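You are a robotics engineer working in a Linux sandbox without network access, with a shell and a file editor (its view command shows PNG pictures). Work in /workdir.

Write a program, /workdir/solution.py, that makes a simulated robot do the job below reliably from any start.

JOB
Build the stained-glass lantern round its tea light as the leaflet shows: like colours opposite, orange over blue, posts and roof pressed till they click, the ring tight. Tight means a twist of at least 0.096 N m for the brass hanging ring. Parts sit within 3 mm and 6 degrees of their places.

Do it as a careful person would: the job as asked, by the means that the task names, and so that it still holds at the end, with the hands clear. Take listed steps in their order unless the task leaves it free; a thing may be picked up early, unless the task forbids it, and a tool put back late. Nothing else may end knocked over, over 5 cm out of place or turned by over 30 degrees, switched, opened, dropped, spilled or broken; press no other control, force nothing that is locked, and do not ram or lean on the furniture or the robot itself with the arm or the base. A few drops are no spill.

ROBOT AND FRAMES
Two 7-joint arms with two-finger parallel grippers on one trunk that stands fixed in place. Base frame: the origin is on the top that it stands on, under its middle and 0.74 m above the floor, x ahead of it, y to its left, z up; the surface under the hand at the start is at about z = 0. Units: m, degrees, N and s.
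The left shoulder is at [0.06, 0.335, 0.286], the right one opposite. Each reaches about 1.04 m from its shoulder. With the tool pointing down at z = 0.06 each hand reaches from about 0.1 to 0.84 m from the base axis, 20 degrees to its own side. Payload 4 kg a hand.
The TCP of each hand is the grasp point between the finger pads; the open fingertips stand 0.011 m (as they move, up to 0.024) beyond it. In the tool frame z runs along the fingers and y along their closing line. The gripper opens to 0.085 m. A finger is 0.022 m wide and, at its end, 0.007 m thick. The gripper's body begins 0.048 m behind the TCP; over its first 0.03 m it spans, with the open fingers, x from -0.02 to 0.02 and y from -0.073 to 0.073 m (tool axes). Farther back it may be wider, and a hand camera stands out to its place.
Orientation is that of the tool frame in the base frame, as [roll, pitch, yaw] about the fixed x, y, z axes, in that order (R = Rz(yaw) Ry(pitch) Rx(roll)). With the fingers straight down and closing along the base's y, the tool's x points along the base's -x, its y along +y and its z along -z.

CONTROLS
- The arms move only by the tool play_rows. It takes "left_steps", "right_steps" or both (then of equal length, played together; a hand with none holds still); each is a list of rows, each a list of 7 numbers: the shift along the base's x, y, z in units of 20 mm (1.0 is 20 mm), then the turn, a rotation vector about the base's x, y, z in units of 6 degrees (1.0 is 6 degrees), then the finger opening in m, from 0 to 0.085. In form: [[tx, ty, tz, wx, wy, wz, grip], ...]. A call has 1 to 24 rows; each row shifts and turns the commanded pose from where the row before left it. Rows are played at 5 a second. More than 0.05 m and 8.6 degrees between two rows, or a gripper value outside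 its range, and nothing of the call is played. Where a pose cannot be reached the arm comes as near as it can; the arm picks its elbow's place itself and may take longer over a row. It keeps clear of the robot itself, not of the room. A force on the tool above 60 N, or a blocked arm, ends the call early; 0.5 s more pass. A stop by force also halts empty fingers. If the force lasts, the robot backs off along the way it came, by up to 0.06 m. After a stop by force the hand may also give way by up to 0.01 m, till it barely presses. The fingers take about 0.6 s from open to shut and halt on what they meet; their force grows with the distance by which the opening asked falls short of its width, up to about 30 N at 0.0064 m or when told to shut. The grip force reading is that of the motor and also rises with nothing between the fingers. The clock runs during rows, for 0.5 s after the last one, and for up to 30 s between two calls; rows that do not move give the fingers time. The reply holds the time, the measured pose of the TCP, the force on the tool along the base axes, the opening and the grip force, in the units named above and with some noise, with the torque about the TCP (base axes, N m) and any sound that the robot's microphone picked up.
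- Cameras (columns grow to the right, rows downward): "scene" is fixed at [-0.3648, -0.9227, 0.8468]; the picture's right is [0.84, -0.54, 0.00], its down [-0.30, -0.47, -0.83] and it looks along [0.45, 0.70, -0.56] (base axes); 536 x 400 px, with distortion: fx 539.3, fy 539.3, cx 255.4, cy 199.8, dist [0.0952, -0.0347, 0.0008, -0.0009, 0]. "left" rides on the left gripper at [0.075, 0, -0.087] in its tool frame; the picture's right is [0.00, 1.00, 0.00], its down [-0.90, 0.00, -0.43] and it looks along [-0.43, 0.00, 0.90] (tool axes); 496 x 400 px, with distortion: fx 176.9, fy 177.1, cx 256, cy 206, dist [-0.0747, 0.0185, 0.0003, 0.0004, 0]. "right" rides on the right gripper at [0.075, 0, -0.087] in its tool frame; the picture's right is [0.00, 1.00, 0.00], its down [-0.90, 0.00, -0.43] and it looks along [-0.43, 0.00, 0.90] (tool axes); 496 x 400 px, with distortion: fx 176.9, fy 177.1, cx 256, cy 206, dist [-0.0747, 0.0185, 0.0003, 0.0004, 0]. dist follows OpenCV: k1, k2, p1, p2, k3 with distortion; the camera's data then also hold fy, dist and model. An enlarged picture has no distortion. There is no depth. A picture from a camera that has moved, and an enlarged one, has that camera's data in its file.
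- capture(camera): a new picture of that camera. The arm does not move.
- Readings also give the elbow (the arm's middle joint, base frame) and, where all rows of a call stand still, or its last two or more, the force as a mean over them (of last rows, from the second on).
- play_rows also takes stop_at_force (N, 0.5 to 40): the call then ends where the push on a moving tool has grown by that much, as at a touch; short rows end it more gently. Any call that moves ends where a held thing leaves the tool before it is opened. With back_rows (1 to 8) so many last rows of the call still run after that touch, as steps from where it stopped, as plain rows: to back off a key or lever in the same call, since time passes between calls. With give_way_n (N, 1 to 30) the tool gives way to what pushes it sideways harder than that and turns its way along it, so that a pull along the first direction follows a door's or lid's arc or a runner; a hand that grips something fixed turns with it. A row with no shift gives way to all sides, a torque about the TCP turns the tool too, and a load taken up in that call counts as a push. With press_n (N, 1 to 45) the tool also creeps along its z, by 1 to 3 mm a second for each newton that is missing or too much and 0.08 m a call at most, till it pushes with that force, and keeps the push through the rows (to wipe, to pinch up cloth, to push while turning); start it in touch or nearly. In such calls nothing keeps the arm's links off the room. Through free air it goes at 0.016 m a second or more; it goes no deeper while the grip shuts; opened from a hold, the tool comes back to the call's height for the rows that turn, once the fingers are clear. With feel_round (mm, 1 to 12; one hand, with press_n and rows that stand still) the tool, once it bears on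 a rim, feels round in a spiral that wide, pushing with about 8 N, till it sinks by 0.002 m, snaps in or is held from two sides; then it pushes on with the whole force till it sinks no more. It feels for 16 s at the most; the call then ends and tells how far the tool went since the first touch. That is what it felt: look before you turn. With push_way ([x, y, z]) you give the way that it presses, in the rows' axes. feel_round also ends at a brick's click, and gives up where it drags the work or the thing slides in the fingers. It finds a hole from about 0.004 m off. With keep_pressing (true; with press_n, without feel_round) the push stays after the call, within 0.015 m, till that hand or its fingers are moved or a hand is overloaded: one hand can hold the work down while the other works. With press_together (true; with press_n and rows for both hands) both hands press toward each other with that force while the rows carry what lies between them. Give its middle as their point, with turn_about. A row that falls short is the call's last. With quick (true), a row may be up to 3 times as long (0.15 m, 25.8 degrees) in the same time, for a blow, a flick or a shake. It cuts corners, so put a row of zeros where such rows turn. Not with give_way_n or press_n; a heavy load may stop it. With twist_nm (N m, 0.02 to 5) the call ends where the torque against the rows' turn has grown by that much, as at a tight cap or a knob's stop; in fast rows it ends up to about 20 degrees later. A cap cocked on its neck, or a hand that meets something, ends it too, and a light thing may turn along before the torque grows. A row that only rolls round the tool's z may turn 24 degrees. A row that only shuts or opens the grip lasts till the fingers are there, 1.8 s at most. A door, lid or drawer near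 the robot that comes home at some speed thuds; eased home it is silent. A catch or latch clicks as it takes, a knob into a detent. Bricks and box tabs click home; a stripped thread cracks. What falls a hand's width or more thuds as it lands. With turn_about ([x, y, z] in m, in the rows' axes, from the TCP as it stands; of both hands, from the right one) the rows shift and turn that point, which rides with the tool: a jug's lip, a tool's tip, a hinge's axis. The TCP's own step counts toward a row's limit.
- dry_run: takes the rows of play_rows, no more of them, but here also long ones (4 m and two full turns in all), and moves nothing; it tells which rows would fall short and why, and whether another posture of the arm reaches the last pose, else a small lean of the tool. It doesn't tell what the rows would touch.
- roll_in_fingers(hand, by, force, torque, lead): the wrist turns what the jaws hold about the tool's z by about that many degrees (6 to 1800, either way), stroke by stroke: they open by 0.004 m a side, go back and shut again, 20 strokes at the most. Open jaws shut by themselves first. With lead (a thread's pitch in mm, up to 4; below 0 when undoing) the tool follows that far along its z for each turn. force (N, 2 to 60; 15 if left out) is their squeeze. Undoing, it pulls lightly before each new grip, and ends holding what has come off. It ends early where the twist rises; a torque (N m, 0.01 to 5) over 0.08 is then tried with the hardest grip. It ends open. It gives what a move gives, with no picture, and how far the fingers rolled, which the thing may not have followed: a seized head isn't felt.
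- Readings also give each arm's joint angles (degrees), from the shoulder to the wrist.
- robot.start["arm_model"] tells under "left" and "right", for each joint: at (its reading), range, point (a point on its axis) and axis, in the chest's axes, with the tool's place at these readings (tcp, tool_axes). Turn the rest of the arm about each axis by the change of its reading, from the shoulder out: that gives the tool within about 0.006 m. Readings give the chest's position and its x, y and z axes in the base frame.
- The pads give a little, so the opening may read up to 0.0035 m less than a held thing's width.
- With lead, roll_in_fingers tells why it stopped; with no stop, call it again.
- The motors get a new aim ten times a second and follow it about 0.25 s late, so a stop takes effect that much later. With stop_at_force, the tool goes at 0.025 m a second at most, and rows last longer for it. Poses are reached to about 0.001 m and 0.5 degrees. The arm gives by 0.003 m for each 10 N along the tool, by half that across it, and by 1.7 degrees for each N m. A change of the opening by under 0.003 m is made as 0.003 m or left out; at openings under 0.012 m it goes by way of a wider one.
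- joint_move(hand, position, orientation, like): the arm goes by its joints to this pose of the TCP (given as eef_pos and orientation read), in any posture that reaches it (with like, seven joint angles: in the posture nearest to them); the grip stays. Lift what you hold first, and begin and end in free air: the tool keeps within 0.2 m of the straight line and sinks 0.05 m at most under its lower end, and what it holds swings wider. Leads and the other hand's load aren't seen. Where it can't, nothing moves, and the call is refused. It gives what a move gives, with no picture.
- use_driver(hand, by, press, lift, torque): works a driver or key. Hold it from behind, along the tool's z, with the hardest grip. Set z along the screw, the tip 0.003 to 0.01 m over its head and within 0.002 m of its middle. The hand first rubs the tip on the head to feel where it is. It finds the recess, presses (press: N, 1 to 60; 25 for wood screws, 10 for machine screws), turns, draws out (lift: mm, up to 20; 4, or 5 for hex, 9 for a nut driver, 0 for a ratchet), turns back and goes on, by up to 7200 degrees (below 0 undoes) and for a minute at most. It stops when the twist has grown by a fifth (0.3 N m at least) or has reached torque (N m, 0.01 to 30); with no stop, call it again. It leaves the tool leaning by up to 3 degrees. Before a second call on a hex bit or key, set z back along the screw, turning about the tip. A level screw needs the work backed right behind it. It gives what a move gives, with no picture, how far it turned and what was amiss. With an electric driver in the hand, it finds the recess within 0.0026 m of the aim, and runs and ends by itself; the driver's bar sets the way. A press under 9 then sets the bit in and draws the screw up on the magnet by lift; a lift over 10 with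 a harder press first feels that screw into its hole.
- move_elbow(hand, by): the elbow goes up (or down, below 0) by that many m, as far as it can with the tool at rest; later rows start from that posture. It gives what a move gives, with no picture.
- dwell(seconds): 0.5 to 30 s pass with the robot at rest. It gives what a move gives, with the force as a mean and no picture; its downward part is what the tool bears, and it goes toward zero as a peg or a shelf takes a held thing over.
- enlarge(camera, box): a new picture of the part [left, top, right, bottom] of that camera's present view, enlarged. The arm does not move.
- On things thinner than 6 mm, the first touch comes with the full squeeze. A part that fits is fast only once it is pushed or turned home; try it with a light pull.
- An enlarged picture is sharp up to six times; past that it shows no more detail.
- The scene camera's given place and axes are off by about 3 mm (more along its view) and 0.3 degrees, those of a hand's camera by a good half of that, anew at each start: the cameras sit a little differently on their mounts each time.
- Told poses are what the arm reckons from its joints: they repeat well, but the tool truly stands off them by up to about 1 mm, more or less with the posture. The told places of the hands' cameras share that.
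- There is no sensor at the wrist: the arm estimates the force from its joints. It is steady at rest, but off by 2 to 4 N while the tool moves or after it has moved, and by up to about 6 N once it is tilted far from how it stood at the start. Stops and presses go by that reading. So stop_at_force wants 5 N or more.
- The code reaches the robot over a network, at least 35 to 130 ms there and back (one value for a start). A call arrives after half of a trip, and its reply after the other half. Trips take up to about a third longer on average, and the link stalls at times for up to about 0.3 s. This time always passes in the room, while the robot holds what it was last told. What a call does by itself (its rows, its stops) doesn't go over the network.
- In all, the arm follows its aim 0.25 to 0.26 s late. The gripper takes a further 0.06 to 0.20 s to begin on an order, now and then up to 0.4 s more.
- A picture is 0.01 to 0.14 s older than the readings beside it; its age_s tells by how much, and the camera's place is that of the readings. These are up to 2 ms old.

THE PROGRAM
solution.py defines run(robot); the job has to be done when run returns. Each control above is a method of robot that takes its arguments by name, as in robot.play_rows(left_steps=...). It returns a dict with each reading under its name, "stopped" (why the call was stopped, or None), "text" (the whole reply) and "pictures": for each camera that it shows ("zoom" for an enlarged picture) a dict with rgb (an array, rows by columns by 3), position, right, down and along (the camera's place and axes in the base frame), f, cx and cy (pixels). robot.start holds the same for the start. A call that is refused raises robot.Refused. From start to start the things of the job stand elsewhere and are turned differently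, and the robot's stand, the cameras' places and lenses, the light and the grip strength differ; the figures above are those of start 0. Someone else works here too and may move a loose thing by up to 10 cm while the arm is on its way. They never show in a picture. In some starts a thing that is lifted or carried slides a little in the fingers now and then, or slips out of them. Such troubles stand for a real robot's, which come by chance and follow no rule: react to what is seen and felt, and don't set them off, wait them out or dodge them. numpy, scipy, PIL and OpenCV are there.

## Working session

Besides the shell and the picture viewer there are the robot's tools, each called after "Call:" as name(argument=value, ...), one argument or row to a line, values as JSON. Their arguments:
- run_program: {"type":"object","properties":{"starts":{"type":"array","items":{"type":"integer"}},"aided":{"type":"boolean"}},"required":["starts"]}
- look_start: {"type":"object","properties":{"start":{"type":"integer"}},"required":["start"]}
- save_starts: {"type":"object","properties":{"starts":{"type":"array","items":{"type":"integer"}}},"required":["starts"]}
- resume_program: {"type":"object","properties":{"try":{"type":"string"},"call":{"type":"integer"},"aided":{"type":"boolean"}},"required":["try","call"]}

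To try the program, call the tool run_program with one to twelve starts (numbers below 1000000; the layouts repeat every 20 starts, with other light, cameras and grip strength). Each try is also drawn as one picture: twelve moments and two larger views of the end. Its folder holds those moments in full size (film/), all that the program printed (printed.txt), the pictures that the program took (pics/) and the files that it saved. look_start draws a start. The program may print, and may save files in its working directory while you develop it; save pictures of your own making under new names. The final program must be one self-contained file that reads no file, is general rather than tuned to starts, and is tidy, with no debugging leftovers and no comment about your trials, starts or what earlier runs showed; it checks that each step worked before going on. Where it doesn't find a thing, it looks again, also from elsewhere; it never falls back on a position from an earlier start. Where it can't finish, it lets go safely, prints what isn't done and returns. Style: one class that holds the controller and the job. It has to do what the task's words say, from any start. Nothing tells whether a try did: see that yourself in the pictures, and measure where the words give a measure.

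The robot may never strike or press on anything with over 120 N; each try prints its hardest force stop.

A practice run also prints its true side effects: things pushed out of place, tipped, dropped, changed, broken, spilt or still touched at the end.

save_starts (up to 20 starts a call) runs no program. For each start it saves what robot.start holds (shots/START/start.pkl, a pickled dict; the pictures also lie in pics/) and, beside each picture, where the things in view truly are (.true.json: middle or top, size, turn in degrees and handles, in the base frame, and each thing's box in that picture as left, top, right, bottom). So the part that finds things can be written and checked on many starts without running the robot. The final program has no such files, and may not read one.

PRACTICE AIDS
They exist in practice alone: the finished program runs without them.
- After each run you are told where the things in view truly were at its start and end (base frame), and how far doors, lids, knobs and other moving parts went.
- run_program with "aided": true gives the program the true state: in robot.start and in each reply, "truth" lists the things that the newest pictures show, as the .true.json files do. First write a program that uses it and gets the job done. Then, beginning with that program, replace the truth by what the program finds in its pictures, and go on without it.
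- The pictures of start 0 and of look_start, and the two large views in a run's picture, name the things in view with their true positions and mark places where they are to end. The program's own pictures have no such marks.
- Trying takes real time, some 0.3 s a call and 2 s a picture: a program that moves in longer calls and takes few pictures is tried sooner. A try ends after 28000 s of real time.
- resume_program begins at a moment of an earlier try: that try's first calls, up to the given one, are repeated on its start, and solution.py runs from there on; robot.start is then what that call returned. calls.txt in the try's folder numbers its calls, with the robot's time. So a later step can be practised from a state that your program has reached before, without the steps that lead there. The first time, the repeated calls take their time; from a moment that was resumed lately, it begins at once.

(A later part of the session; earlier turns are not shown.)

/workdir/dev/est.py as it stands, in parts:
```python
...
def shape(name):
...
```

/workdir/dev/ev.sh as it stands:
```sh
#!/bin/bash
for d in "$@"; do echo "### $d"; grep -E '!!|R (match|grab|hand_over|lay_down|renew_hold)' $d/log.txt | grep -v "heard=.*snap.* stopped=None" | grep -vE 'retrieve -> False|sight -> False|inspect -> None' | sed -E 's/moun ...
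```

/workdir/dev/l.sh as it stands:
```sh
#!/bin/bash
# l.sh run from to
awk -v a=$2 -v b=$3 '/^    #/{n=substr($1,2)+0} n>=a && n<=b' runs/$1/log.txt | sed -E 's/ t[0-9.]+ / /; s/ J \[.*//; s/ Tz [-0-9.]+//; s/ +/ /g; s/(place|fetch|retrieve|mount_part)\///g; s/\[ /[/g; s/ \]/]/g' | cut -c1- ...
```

```bash
cd /workdir; W=150 dev/l.sh 027_start7 555 567; W=150 dev/l.sh 027_start7 590 600; ls runs/027_start7/match*; python3 -c "
import cv2,numpy as np
a=cv2.imread('runs/027_start7/match131.png');b=cv2.imread('runs/027_start7/match141.png')
cv2.imwrite('/tmp/a.png',np.vstack([a,b]))"
```

```text
 #555 inspect l n24 tcp [216. 356.8 61.2] F[0.0, -0.6, 0.6] op 17.9
 #556 inspect l n1 tcp [216.3 357. 61.4] F[-0.1, -0.5, 0.5] op 17.9
 M p133_12_inspect q=0.29 at [212.01 356.62 15.] yaw -2.5 change [0.04 -0.2 0. 0. 0. -1.25]
 !! #557 step 12 inspect -> None
 #558 grab_somehow/grab l n24 tcp [262.1 355.6 182.] F[0.4, 0.5, -0.1] op 22.9
 #559 grab_somehow/grab l n9 tcp [301.1 354.1 173.1] F[-0.4, 0.8, 0.1] op 22.9
 #560 grab_somehow/grab l n24 tcp [240.8 356.4 72.7] F[1.5, 0.4, 0.4] op 22.9
 #561 grab_somehow/grab l n5 tcp [228.1 357.1 51.8] F[0.8, 0.5, 0.5] op 22.9
 #562 grab_somehow/grab l n9 tcp [221.9 357.6 41.4] F[0.1, 0.5, 1.2] op 22.9
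 #563 grab_somehow/grab/set_grip l n1 tcp [222. 359.7 41.4] F[0.5, 6.5, 0.3] op 12.7
 #564 grab_somehow/grab l n7 tcp [226.2 358.3 48.1] F[-0.3, 1.3, -1.0] op 12.0
 !! #564 step 12 grab_somehow/grab heard=None clicks=4 stopped=stopped in row 3 (left hand): the held thing left the tool; the commanded pose is now t
 #565 grab_somehow/grab/set_grip l n1 tcp [226.3 358.2 48.1] F[0.0, 0.0, -2.0] op 23.7
 #566 grab_somehow/grab l n12 tcp [299. 355.2 240.2] F[0.4, 0.5, 0.0] op 23.7
 !! #566 step 12 grab -> False
 R grab -> False: cost 2.0 left at [211.57 357.22 20.15] z [-0.5 0.02 -0.87] y [-0.03 -1. -0.] x [0.87 -0.03 -0.5] w 10 proper False
 !! #566 step 12 retrieve -> False
 R retrieve -> False #566 t 812.2
 #567 survey/travel l n24 tcp [320.6 340.5 310.1] F[-0.3, -0.4, -0.3] op 30.4
 #591 grab_somehow/grab l n24 tcp [254.9 354.6 182.4] F[-0.1, -1.2, -1.0] op 22.9
 #592 grab_somehow/grab l n8 tcp [278.7 353.5 175.] F[-0.3, -0.9, 0.2] op 22.9
 #593 grab_somehow/grab l n24 tcp [247.9 353.9 59.3] F[0.3, -1.2, -0.3] op 22.9
 #594 grab_somehow/grab l n1 tcp [246. 353.8 55.2] F[-1.0, 0.4, -1.0] op 22.9
 #595 grab_somehow/grab l n9 tcp [242.7 353.8 41.] F[-0.7, 0.2, 0.8] op 22.9
 #596 grab_somehow/grab/set_grip l n1 tcp [242.8 357.1 41.2] F[-1.8, 7.8, 1.7] op 12.5
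 #597 grab_somehow/grab l n7 tcp [245.1 356.9 41.4] F[3.5, -0.9, -1.8] op 12.5
 #598 grab_somehow/grab/set_grip l n1 tcp [245.1 356.9 41.4] F[-0.4, -0.5, 0.5] op 23.1
 #599 grab_somehow/grab l n11 tcp [278.7 356.9 239.1] F[-0.7, -0.1, -0.6] op 23.1
 !! #599 step 12 grab -> False
 R grab -> False: cost 1.6 left at [237.78 354.65 22.24] z [-0.26 0. -0.97] y [-0.01 -1. 0.] x [0.97 -0.01 -0.26] w 10 proper False
 !! #599 step 12 retrieve -> False
 R retrieve -> False #599 t 876.4
 #600 survey/travel l n24 tcp [341.9 205.7 330.2] F[0.0, 0.1, 0.3] op 29.9
runs/027_start7/match093.png
runs/027_start7/match096.png
runs/027_start7/match100.png
runs/027_start7/match114.png
runs/027_start7/match117.png
runs/027_start7/match120.png
runs/027_start7/match125.png
runs/027_start7/match128.png
runs/027_start7/match131.png
runs/027_start7/match138.png
runs/027_start7/match141.png
runs/027_start7/match148.png
runs/027_start7/match151.png
runs/027_start7/match154.png
runs/027_start7/match159.png
runs/027_start7/match162.png
runs/027_start7/match165.png
runs/027_start7/match170.png
runs/027_start7/match173.png
runs/027_start7/match180.png
runs/027_start7/match183.png
runs/027_start7/match190.png
runs/027_start7/match193.png
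runs/027_start7/match196.png
```

View /tmp/a.png

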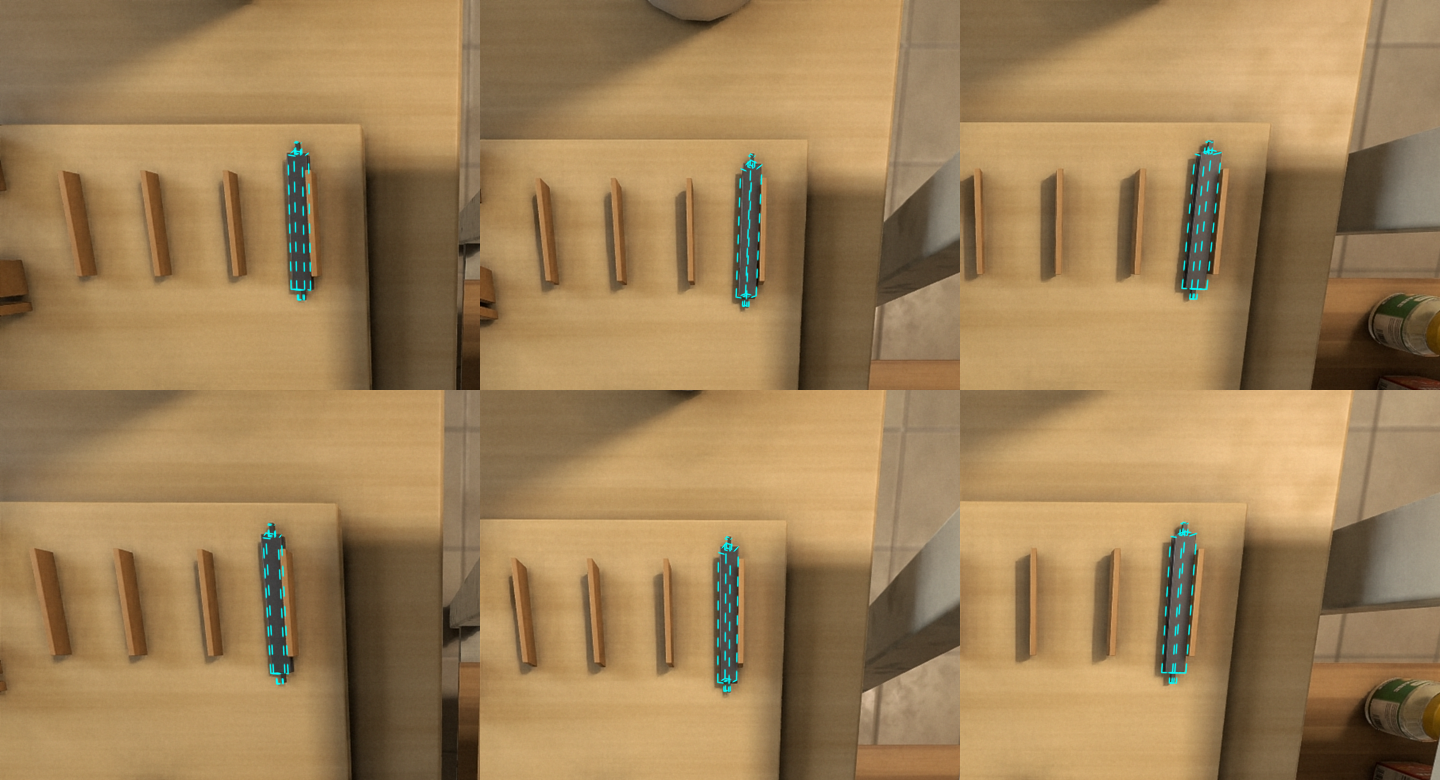

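```bash
cd /workdir; W=190 dev/ev.sh runs/027_start12 | grep -v 'q 0\.' | tail -24; W=170 dev/ev.sh runs/027_start4 | tail -8; for s in 1 2 5 6 8 9; do echo "-- $s"; W=150 dev/ev.sh runs/027_start$s | grep -E 'step 1[78]|stopped=st'; done
```

```text
 R grab -> None: cost 1.4 left at [ 261.63 -274.72 26.85] z [ 0. -0. -1.] w 16 proper False
 R grab -> True: cost 1.6 right at [ 261.63 -243.97 28.54] z [-0. -0.26 -0.97] w 16 proper False
 R lay_down -> [326. 100. 27.] #211 t 324.6
 R match050 q 1.58 at [326.32 68.68 22.78] tilt 88 yaw -179 | truth post [0.327, 0.069, 0.023] yaw 3.0 tilt 90
 R grab -> True: cost -0.5 right at [326.56 37.9 21.65] z [-0. 0.04 -1. ] w 16 proper True
 R renew_hold -> None #262 t 444.9
 R hand_over -> True #262 t 444.9
 R match068 q 1.36 at [ 271.57 -310.45 34.22] tilt 92 yaw 4 | truth post [0.272, -0.311, 0.034] yaw 11.0 tilt 93
 R grab -> False: cost 1.6 right at [ 271.57 -310.45 34.22] z [-0.25 -0.08 -0.97] w 16 proper False
 R match084 q 1.34 at [ 271.66 -310.75 34.57] tilt 91 yaw 10 | truth post [0.272, -0.311, 0.034] yaw 11.0 tilt 93
 R grab -> False: cost 1.6 right at [ 271.66 -310.75 34.57] z [-0.25 -0.07 -0.97] w 16 proper False
 R match092 q 1.02 at [ 279.72 -240.08 23.47] tilt 87 yaw -4 | truth short red pane [0.213, -0.255, 0.035] yaw 0.0 tilt 0
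 R match095 q 1.35 at [ 271.58 -310.58 33.69] tilt 93 yaw 3 | truth post [0.272, -0.311, 0.034] yaw 12.0 tilt 93
 R grab -> None: cost 1.7 left at [ 271.58 -310.58 33.69] z [ 0.09 -0.49 -0.87] w 16 proper False
 R grab -> False: cost 1.9 right at [ 271.58 -310.58 33.69] z [-0.09 0.49 -0.87] w 16 proper False
 R match103 q 1.34 at [ 271.92 -310.8 32.41] tilt 93 yaw -168 | truth post [0.272, -0.311, 0.034] yaw 12.0 tilt 93
 R grab -> False: cost 1.9 right at [ 271.92 -310.8 32.41] z [-0.09 0.49 -0.87] w 16 proper False
 R match108 q 1.01 at [ 325.86 -193.5 18.43] tilt 91 yaw -90 | truth short orange pane [0.213, -0.21, 0.035] yaw 0.0 tilt 0
 R match119 q 1.38 at [ 272.44 -310.69 33.9 ] tilt 91 yaw -173 | truth post [0.273, -0.31, 0.034] yaw 12.0 tilt 93
 R grab -> None: cost 2.1 left at [ 267.19 -280.35 33.15] z [ 0. -0.02 -1. ] w 16 proper False
 R grab -> False: cost 2.3 right at [ 277.69 -341.03 34.66] z [-0.25 -0.07 -0.97] w 16 proper False
 R match127 q 1.02 at [ 280.19 -239.63 24.39] tilt 87 yaw -177 | truth short red pane [0.213, -0.255, 0.035] yaw 0.0 tilt 0
 R match130 q 1.34 at [ 272.07 -310.49 33.07] tilt 92 yaw -168 | truth post [0.273, -0.31, 0.034] yaw 12.0 tilt 93
 R grab -> False: cost 2.2 right at [ 277.71 -340.74 34.31] z [-0.25 -0.09 -0.97] w 16 proper False
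 R match155 q 1.83 at [320.77 110.16 16.94] tilt 89 yaw 179 | truth short red pane [0.321, 0.11, 0.017] yaw -1.0 tilt 90
 R grab -> True: cost -1.4 left at [320.77 110.16 16.94] z [ 0.01 -0.02 -1. ] w 76 proper True
 R renew_hold -> None #673 t 1025.5
 R hand_over -> True #673 t 1025.5
 !! #701 t1060.3 step 17 place/sight/travel heard=thud clicks=4 stopped=None
 !! DROP step 17 roof row 3 of 5 up; foot [ 335.02 -238.68 163.71] heard thud
 !! #758 t1141.5 step 18 place/sight/travel heard=thud, thud clicks=5 stopped=None
 !! DROP step 18 ring row 15 of 6 up; foot [170.88 -22.24 215.7 ] heard thud, thud
-- 1
 !! #449 t746.8 step 7 place/sight/travel clicks=4 stopped=stopped in row 5 (left hand): the held thing left the tool
 !! #685 t1066.4 step 12 place/insert/sink heard=snap clicks=4 stopped=stopped in row 3 (left hand): the force on the tool changed by as much as was a
 !! DROP step 17 roof row 1 of 5 up; foot [ 322.51 -240.08 132.31] heard None
-- 2
 !! #614 t897.0 step 12 fetch/retrieve/grab_somehow/grab clicks=4 stopped=stopped in row 6 (right hand): the held thing left the tool
 !! #760 t1147.6 step 13 place/sight/travel clicks=4 stopped=stopped in row 3 (right hand): the held thing left the tool
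 !! #801 t1222.2 step 13 fetch/retrieve/hand_over/lay_down clicks=4 stopped=stopped in row 4 (right hand): the arm was blocked (hand on the other arm)
 !! #804 t1227.8 step 13 fetch/retrieve/hand_over/lay_down clicks=4 stopped=stopped in row 11 (right hand): the arm was blocked (hand on the other arm
 !! DROP step 18 ring row 1 of 6 up; foot [320.35 279.73 146. ] heard None
 !! #1116 step 18 swivel 8.5
-- 5
 !! #679 t1040.5 step 11 fetch/retrieve/hand_over/lay_down clicks=4 stopped=stopped in row 3 (left hand): the force on the tool passed its limit at 70
 !! #1026 t1529.4 step 17 place/sight/travel heard=thud clicks=4 stopped=None
 !! DROP step 17 roof row 5 of 5 up; foot [ 315.41 -162.6 163.8 ] heard thud
 !! #1083 t1608.3 step 18 place/sight/travel heard=thud clicks=5 stopped=None
 !! DROP step 18 ring row 5 of 6 up; foot [307.09 252.68 215.4 ] heard thud
-- 6
 !! #798 t1170.5 step 18 place/sight/travel heard=thud clicks=5 stopped=None
 !! DROP step 18 ring row 8 of 6 up; foot [265.39 169.2 214.8 ] heard thud
 !! #814 step 18 close_on -> False
 !! #816 step 18 pick -> False
 !! #829 step 18 close_on -> False
 !! #831 step 18 pick -> False
-- 8
 !! #230 t329.4 step 6 fetch/retrieve/grab_somehow/grab/set_grip clicks=4 stopped=stopped in row 1 (right hand): the held thing left the tool
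 !! DROP step 18 ring row 1 of 6 up; foot [319.71 279.3 146. ] heard None
-- 9
 !! #813 t1223.5 step 17 place/sight/travel heard=thud clicks=4 stopped=None
 !! DROP step 17 roof row 5 of 5 up; foot [ 315.43 -164.02 164.2 ] heard thud
 !! #876 step 18 slide 0.6
 !! #876 step 18 swivel 8.4
```

```bash
cd /workdir; W=160 dev/l.sh 027_start5 662 682; echo; W=160 dev/l.sh 027_start2 790 806; python3 -c "
import cv2,numpy as np
a=cv2.imread('runs/027_start12/match084.png')
cv2.imwrite('/tmp/a.png',a)"; ls runs/027_start4/*.png | tail -3; ls runs/027_start4 | grep -v '^p[0-9]' | grep -v state
```

```text
 #662 grab_somehow/grab r n1 tcp [325.6 108.2 42.8] F[-0.4, -0.4, -1.2] op 85.1
 #663 grab_somehow/grab r n9 tcp [326.5 108.7 26.] F[-0.4, -1.7, 2.1] op 85.1
 #664 grab_somehow/grab/set_grip r n1 tcp [325.9 109.9 29.7] F[-1.7, -1.1, 7.0] op 76.4
 #665 grab_somehow/grab r n7 tcp [326.3 108.4 51.] F[0.2, 0.2, -0.6] op 76.4
 #666 grab_somehow/grab/set_grip r n1 tcp [326. 108.2 50.4] F[0.2, 0.1, -0.5] op 76.4
 #667 grab_somehow/grab r n10 tcp [325.4 107.9 240.5] F[0.3, 0.3, -1.1] op 76.4
 R grab -> True: cost -1.5 right at [326.67 108.56 20.56] z [0. -0. -1.] y [1. -0.01 0.] x [0.01 1. 0.] w 76 proper True
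 #668 hand_over/travel r n9 tcp [330.3 -3.8 230.8] F[-0.1, -0.6, -1.2] op 76.4
 #669 hand_over/inspect/travel l n11 tcp [334.6 40.6 261.1] F[-2.3, 1.4, -0.4] op 17.7
 M p156_11_inspect q=0.38 at [324.03 -6.67 226.67] yaw 0.1 change [-5.97 -9.43 0. -0. -0. 0.09]
 #671 hand_over/inspect l n5 tcp [329. 27. 259.7] F[-1.7, 3.0, 0.4] op 17.7
 M p157_11_inspect q=0.44 at [324.26 -6.86 226.86] yaw -0.1 change [0.23 -0.28 0. -0. -0. -0.26]
 #673 hand_over/close_on l n1 tcp [328.9 27.2 259.7] F[-1.2, 2.7, 2.6] op 17.7
 #674 hand_over/close_on l n5 tcp [328.4 13.9 248.5] F[-2.3, 3.6, 1.9] op 17.7
 !! #674 step 11 close_on -> False
 #675 hand_over/set_grip l n1 tcp [328.6 14.1 248.7] F[-2.4, 3.6, 1.9] op 17.7
 #676 hand_over l n1 tcp [328.4 33.3 268.5] F[-2.0, 2.1, 0.7] op 17.7
 #677 hand_over/use/park l n14 tcp [359.9 320.1 310.] F[-2.2, 0.8, 1.6] op 17.7
 R clear_spot [326. 200. 15.1]
 #678 hand_over/lay_down/travel r n11 tcp [325.6 197. 256.2] F[-0.8, -0.6, -2.2] op 76.4
 #679 hand_over/lay_down r n3 tcp [330.4 217.9 205.5] F[-0.4, 0.7, -0.1] op 76.4
 !! #679 step 11 hand_over/lay_down heard=None clicks=4 stopped=stopped in row 3 (left hand): the force on the tool passed its limit at 70 N (the readings are f
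 #680 hand_over/lay_down r n24 tcp [330.2 218. 201.4] F[0.0, -1.9, -0.6] op 76.4
 #681 hand_over/lay_down/set_grip r n1 tcp [330.5 217.6 202.] F[-0.3, -1.1, -1.1] op 85.1
 !! #681 step 11 hand_over/lay_down/set_grip heard=thud clicks=4 stopped=None
 #682 hand_over/lay_down r n8 tcp [325.9 200. 158.9] F[-0.5, -0.1, -1.8] op 85.1
 R lay_down -> [326. 200. 27.1] #682 t 1045.1
 !! #682 step 11 hand_over -> False
 R hand_over -> False #682 t 1045.1
 !! #682 step 11 retrieve -> False
 R retrieve -> False #682 t 1045.1

 #791 hand_over/inspect r n4 tcp [332.6 -53.9 275.] F[-2.8, -1.4, 0.8] op 16.0
 M p184_13_inspect q=0.56 at [329.55 0.58 220.58] yaw -0.2 change [-0.37 0.1 0. -0. -0. -0.12]
 #793 hand_over/close_on r n1 tcp [332.6 -53.9 275.1] F[-2.6, -1.3, 0.9] op 16.0
 #794 hand_over/close_on r n8 tcp [331.7 -28.8 250.1] F[-3.6, -2.9, 3.1] op 16.0
 #795 hand_over/close_on r n1 tcp [332.3 -26.1 247.] F[-3.6, -3.7, 1.9] op 16.0
 #796 hand_over/close_on/set_grip r n1 tcp [332.1 -26.5 247.1] F[-2.4, -5.5, -2.0] op 6.1
 #797 hand_over/set_grip l n1 tcp [330.1 -6.7 241.5] F[1.3, -1.5, -3.1] op 85.3
 #798 hand_over l n5 tcp [330.4 42.8 290.8] F[2.7, 0.0, -3.9] op 85.3
 #799 hand_over/use/park l n18 tcp [360.3 319.9 310.5] F[2.1, -1.4, -1.3] op 85.3
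 !! #799 step 13 take_up -> False
 R clear_spot [320. 220. 14.8]
 #800 hand_over/lay_down/travel r n19 tcp [318.9 219.6 261.4] F[-1.9, -9.8, 2.1] op 5.7
 #801 hand_over/lay_down r n4 tcp [322.4 229.7 234.] F[-2.9, -2.6, -1.1] op 5.7
 !! #801 step 13 hand_over/lay_down heard=None clicks=4 stopped=stopped in row 4 (right hand): the arm was blocked (hand on the other arm); the commanded pose i
 #802 hand_over/lay_down r n24 tcp [322.2 229.8 231.2] F[-2.5, -4.1, 1.1] op 5.7
 #803 hand_over/lay_down/set_grip r n1 tcp [322. 229.4 231.6] F[-1.2, -3.1, 1.1] op 19.5
 !! #803 step 13 hand_over/lay_down/set_grip heard=thud clicks=4 stopped=None
 #804 hand_over/lay_down r n11 tcp [323.1 233.3 204.4] F[-3.8, -0.5, 1.5] op 19.5
 !! #804 step 13 hand_over/lay_down heard=None clicks=4 stopped=stopped in row 11 (right hand): the arm was blocked (hand on the other arm); the commanded pose 
 R lay_down -> [320. 220. 26.8] #804 t 1227.8
 !! #804 step 13 hand_over -> False
 R hand_over -> False #804 t 1227.8
 !! #804 step 13 retrieve -> False
 R retrieve -> False #804 t 1227.8
 #805 survey/travel r n19 tcp [323.5 227.4 252.2] F[-0.8, -6.1, -22.6] op 29.6
 #806 survey/travel/park r n20 tcp [323.7 227.2 252.3] F[-0.5, -5.3, -22.1] op 29.6
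runs/027_start4/p201_18_survey.png
runs/027_start4/p202_18_inspect.png
runs/027_start4/p203_18_inspect.png
calls.txt
film
film.png
log.txt
match066.png
match099.png
match102.png
match105.png
match137.png
match142.png
match147.png
match152.png
match155.png
pics
printed.txt
solution.py
```

View /tmp/a.png

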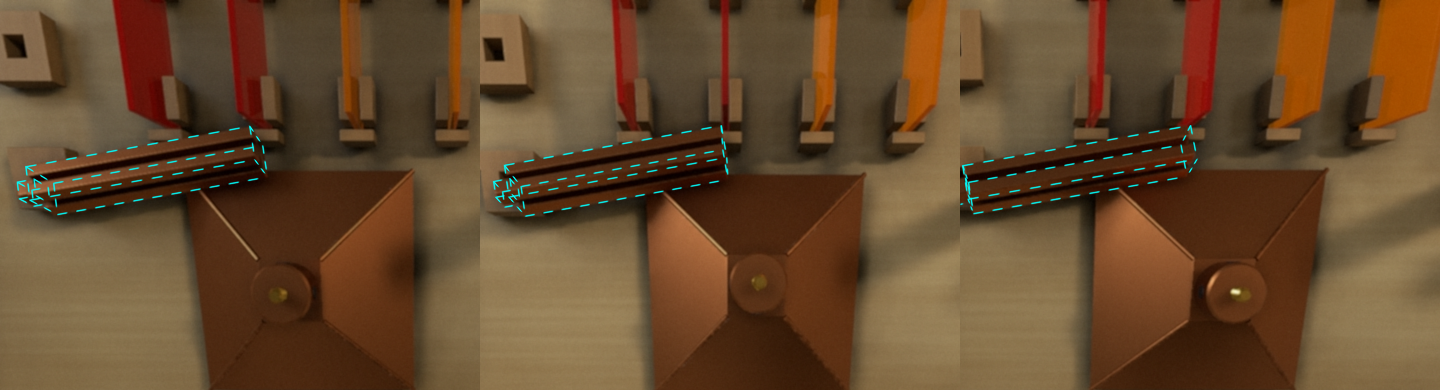

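```bash
cd /workdir; grep -B9 'R grab -> False' runs/027_start12/log.txt | grep -E 'set_grip|grab r n9|R grab' | sed -E 's/ t[0-9.]+ / /; s/ J \[.*//; s/ Tz [-0-9.]+//; s/ +/ /g; s/(place|fetch|retrieve|mount_part|grab_somehow)\///g; s/\[ /[/g; s/ \]/]/g; s/ y \[.*//' | cut -c1-130; python3 -c "
import cv2,numpy as np
a=cv2.imread('runs/027_start4/p201_18_survey.png');b=cv2.imread('runs/027_start4/p203_18_inspect.png');c=cv2.imread('runs/027_start4/p200_18_survey.png')
print(a.shape,b.shape,c.shape)
h=400
cv2.imwrite('/tmp/a.png',np.hstack([cv2.resize(i,(int(i.shape[1]*h/i.shape[0]),h)) for i in (a,c,b)]))"
```

```text
 #312 grab r n9 tcp [275.7 -308.4 49.8] F[-1.6, -1.6, 1.7] op 28.9
 #313 grab/set_grip r n1 tcp [275.8 -308.5 50.] F[-1.3, -1.6, 2.0] op 22.4
 #314 grab/set_grip r n1 tcp [275.8 -308.5 50.] F[-1.6, -1.5, 1.9] op 28.9
 R grab -> False: cost 1.6 right at [271.57 -310.45 34.22] z [-0.25 -0.08 -0.97]
 #354 grab r n9 tcp [276. -309.6 50.5] F[-0.5, -1.5, 1.3] op 28.6
 #355 grab/set_grip r n1 tcp [276.1 -309.7 49.6] F[-1.0, -1.4, 1.7] op 22.4
 #356 grab/set_grip r n1 tcp [276.1 -309.7 49.5] F[-0.9, -1.6, 1.6] op 28.9
 R grab -> False: cost 1.6 right at [271.66 -310.75 34.57] z [-0.25 -0.07 -0.97]
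 R grab -> None: cost 1.7 left at [271.58 -310.58 33.69] z [0.09 -0.49 -0.87]
 #391 grab r n9 tcp [273.7 -318. 49.6] F[-0.6, -1.1, 1.0] op 28.9
 #392 grab/set_grip r n1 tcp [273.6 -318. 49.7] F[-1.1, -1.4, 1.3] op 21.8
 #393 grab/set_grip r n1 tcp [274.5 -318.7 49.6] F[-1.1, -1.1, 1.1] op 29.2
 R grab -> False: cost 1.9 right at [271.58 -310.58 33.69] z [-0.09 0.49 -0.87]
 #416 grab r n9 tcp [274.9 -319.9 47.4] F[-0.4, -3.2, 3.5] op 28.9
 #417 grab/set_grip r n1 tcp [274.4 -320.4 47.7] F[-2.1, -4.7, 4.6] op 21.1
 #418 grab/set_grip r n1 tcp [274.4 -320.4 47.8] F[-1.3, -1.7, 0.1] op 28.9
 R grab -> False: cost 1.9 right at [271.92 -310.8 32.41] z [-0.09 0.49 -0.87]
 #468 grab r n9 tcp [282.1 -338.5 50.] F[-0.6, -1.3, 1.7] op 29.2
 #469 grab/set_grip r n1 tcp [281.9 -338.7 51.2] F[-0.4, -1.5, 1.4] op 22.4
 #470 grab/set_grip r n1 tcp [281.9 -338.7 51.2] F[-0.1, -1.3, 1.0] op 28.9
 R grab -> False: cost 2.3 right at [277.69 -341.03 34.66] z [-0.25 -0.07 -0.97]
 #516 grab r n9 tcp [281.8 -338.2 49.5] F[-1.3, -1.8, 1.6] op 28.9
 #517 grab/set_grip r n1 tcp [282.3 -339. 50.5] F[-2.9, -1.1, 2.9] op 22.4
 #518 grab/set_grip r n1 tcp [282.2 -338.8 49.8] F[-1.7, -1.9, 1.9] op 28.9
 R grab -> False: cost 2.2 right at [277.71 -340.74 34.31] z [-0.25 -0.09 -0.97]
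(394, 496, 3) (394, 496, 3) (394, 496, 3)
```

View /tmp/a.png

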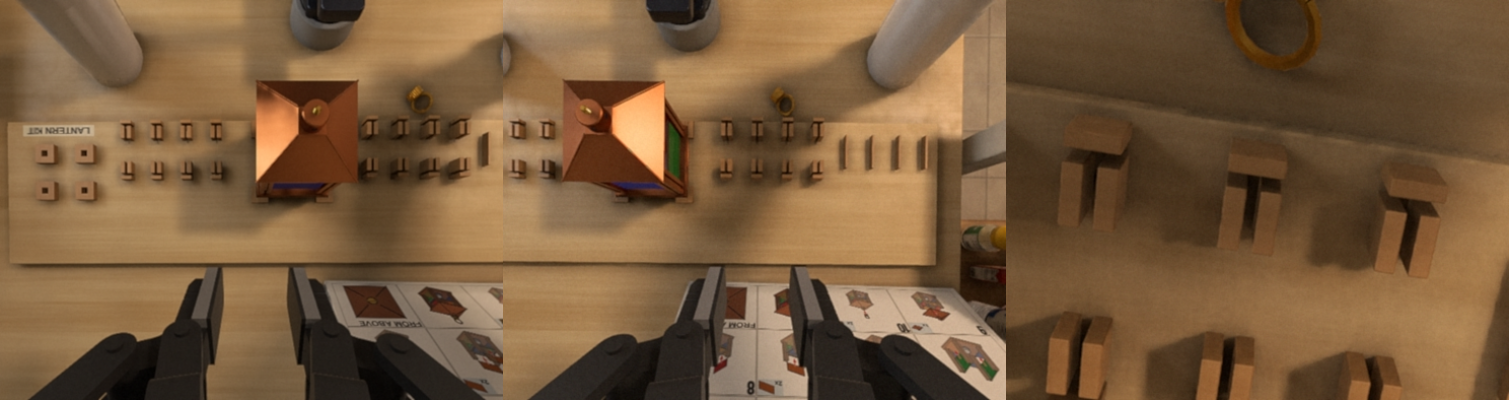

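```bash
cd /workdir; W=175 dev/l.sh 027_start3 503 521; echo; W=175 dev/l.sh 027_start3 319 328
```

```text
 #503 insert/sink l n5 tcp [187.2 -46.6 149.] foot [187.33 -50.76 128.04] rot [-0.39 0.39 89.9] F[-1.4, 0.7, 7.2] op 7.2
 S sink left 2.4
 #504 insert l n1 tcp [187.4 -46.1 171.] foot [187.5 -50.04 149.99] rot [0.15 -0.01 89.97] F[-0.1, -0.4, -1.3] op 7.2
 M p110_10_check_slide q=0.55 at [187.45 -50.04 149.99] yaw 90.0 change [-0. 0.05 0. 0. 0. 0.]
 M p110_10_check_slide q=0.55 at [187.45 -50.05 149.95] yaw 90.0 change [0. 0.05 4.95 0. 0. 0.]
 #506 insert/line_up l n2 tcp [187.7 -45.4 156.9] foot [187.75 -49.38 135.9] rot [0.07 0.07 89.96] F[-0.9, -0.1, 0.7] op 7.2
 #507 insert/line_up l n1 tcp [187.5 -45.2 154.7] foot [187.51 -49.18 133.7] rot [0.15 0.15 89.93] F[-1.1, -0.4, 0.4] op 7.2
 #508 insert/line_up l n1 tcp [187.1 -45.8 152.8] foot [187.15 -49.78 131.8] rot [0.07 0.07 89.96] F[-1.1, -0.5, -0.4] op 7.2
 #509 insert/line_up l n1 tcp [187.8 -45.3 151.9] foot [187.85 -49.28 130.9] rot [0.07 0.07 89.96] F[-1.0, -0.9, -1.1] op 7.2
 #510 insert/line_up l n1 tcp [187.5 -45.1 152.] foot [187.55 -49.08 131.] rot [0.07 0.07 89.96] F[-1.2, 0.7, -1.3] op 7.2
 #511 insert/line_up l n1 tcp [186.9 -45.8 150.8] foot [186.91 -49.74 129.79] rot [0.23 0.07 89.93] F[-0.4, 0.9, -0.7] op 7.2
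 #512 insert/line_up l n1 tcp [187.4 -45.8 152.3] foot [187.45 -49.78 131.3] rot [0.07 0.07 89.96] F[0.2, 0.7, -0.3] op 7.2
 #513 insert/line_up l n1 tcp [188.1 -45. 151.5] foot [188.15 -48.98 130.5] rot [0.07 0.07 89.96] F[0.2, -0.1, 0.9] op 7.2
 #514 insert/sink l n5 tcp [188. -45.4 149.2] foot [188.05 -49.27 128.18] rot [0.31 -0.16 89.96] F[0.0, 1.1, 8.0] op 7.2
 S sink left 2.6
 #515 insert l n1 tcp [187. -45.7 171.3] foot [187.05 -49.68 150.3] rot [0.07 0.07 89.96] F[-0.6, -1.0, -0.7] op 7.2
 !! #515 step 10 insert heard=pop clicks=3 stopped=None
 M p111_10_check_slide q=0.56 at [187.03 -49.68 150.3] yaw 90.0 change [0. 0.01 0. 0. 0. 0.]
 M p111_10_check_slide q=0.56 at [187.04 -49.68 150.53] yaw 90.0 change [-0. 0.02 5.23 0. 0. 0.]
 #517 insert/line_up l n2 tcp [187.1 -47.3 156.7] foot [187.11 -51.28 135.7] rot [0.15 0.15 90.03] F[-0.6, -0.2, 0.3] op 7.2
 #518 insert/line_up l n1 tcp [187.6 -46.2 154.6] foot [187.6 -50.18 133.6] rot [0.15 0.15 89.93] F[-0.5, -0.3, 0.7] op 7.2
 #519 insert/line_up l n1 tcp [188. -47.7 152.7] foot [188.03 -51.68 131.7] rot [0.07 0.07 89.96] F[-0.9, 0.9, -0.6] op 7.2
 !! #519 step 10 insert/line_up heard=pop clicks=2 stopped=None
 #520 insert/line_up l n1 tcp [187.1 -46.6 151.5] foot [187.13 -50.58 130.5] rot [0.07 0.07 89.96] F[-0.2, 0.6, -0.2] op 7.2
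 #521 insert/line_up l n1 tcp [187.4 -46.7 152.3] foot [187.43 -50.68 131.3] rot [0.07 0.07 89.96] F[-0.2, 1.0, -0.4] op 7.2

 #319 insert/line_up r n1 tcp [186.3 -51. 188.1] foot [186.17 -50.38 134.3] rot [-0. -0. -89.7] F[-1.6, -1.4, 0.2] op 2.9
 #320 insert/line_up r n1 tcp [186.2 -51. 188.9] foot [186.16 -50.38 135.1] rot [0.08 -0.08 -89.62] F[-1.7, -1.4, -0.5] op 2.9
 #321 insert/line_up r n1 tcp [185.2 -50.3 187.6] foot [185.07 -49.68 133.8] rot [-0. -0. -89.6] F[-1.4, -0.8, -0.5] op 2.9
 #322 insert/line_up r n1 tcp [186.4 -51.1 188.8] foot [186.36 -50.48 135.] rot [0.08 -0.08 -89.72] F[-1.2, -0.7, -0.9] op 2.9
 #323 insert/line_up r n1 tcp [185.3 -50.7 187.9] foot [185.26 -50.08 134.1] rot [0.08 -0.08 -89.62] F[-1.7, -0.9, -0.3] op 2.9
 #324 insert/sink r n5 tcp [185.4 -51.2 183.9] foot [185.36 -50.58 130.1] rot [0.08 -0.08 -89.72] F[-1.0, -0.9, 0.0] op 2.9
 S sink left 0.5
 #325 insert/sink r n24 tcp [185.9 -50.9 89.7] foot [185.86 -50.38 35.9] rot [-0. -0.16 -89.72] F[1.4, -0.4, 0.1] op 2.9
 !! #325 step 6 insert/sink heard=pop, pop clicks=2 stopped=None
 #326 insert/sink r n2 tcp [185.8 -50.1 82.3] foot [185.95 -49.58 28.5] rot [0.15 -0.31 -89.75] F[2.2, -1.3, 0.7] op 2.9
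 S sink left -0.1
 #327 let_go/set_grip r n1 tcp [185.4 -50.9 81.9] F[0.3, -1.3, 1.1] op 15.8
 #328 let_go r n6 tcp [185.4 -50.2 123.9] F[-1.4, 0.0, 1.6] op 15.8
 M p074_06_in_place q=0.73 at [185.94 -50.17 28.6] yaw -89.7 change [0. 0.29 0. 0. 0. 0.]
```

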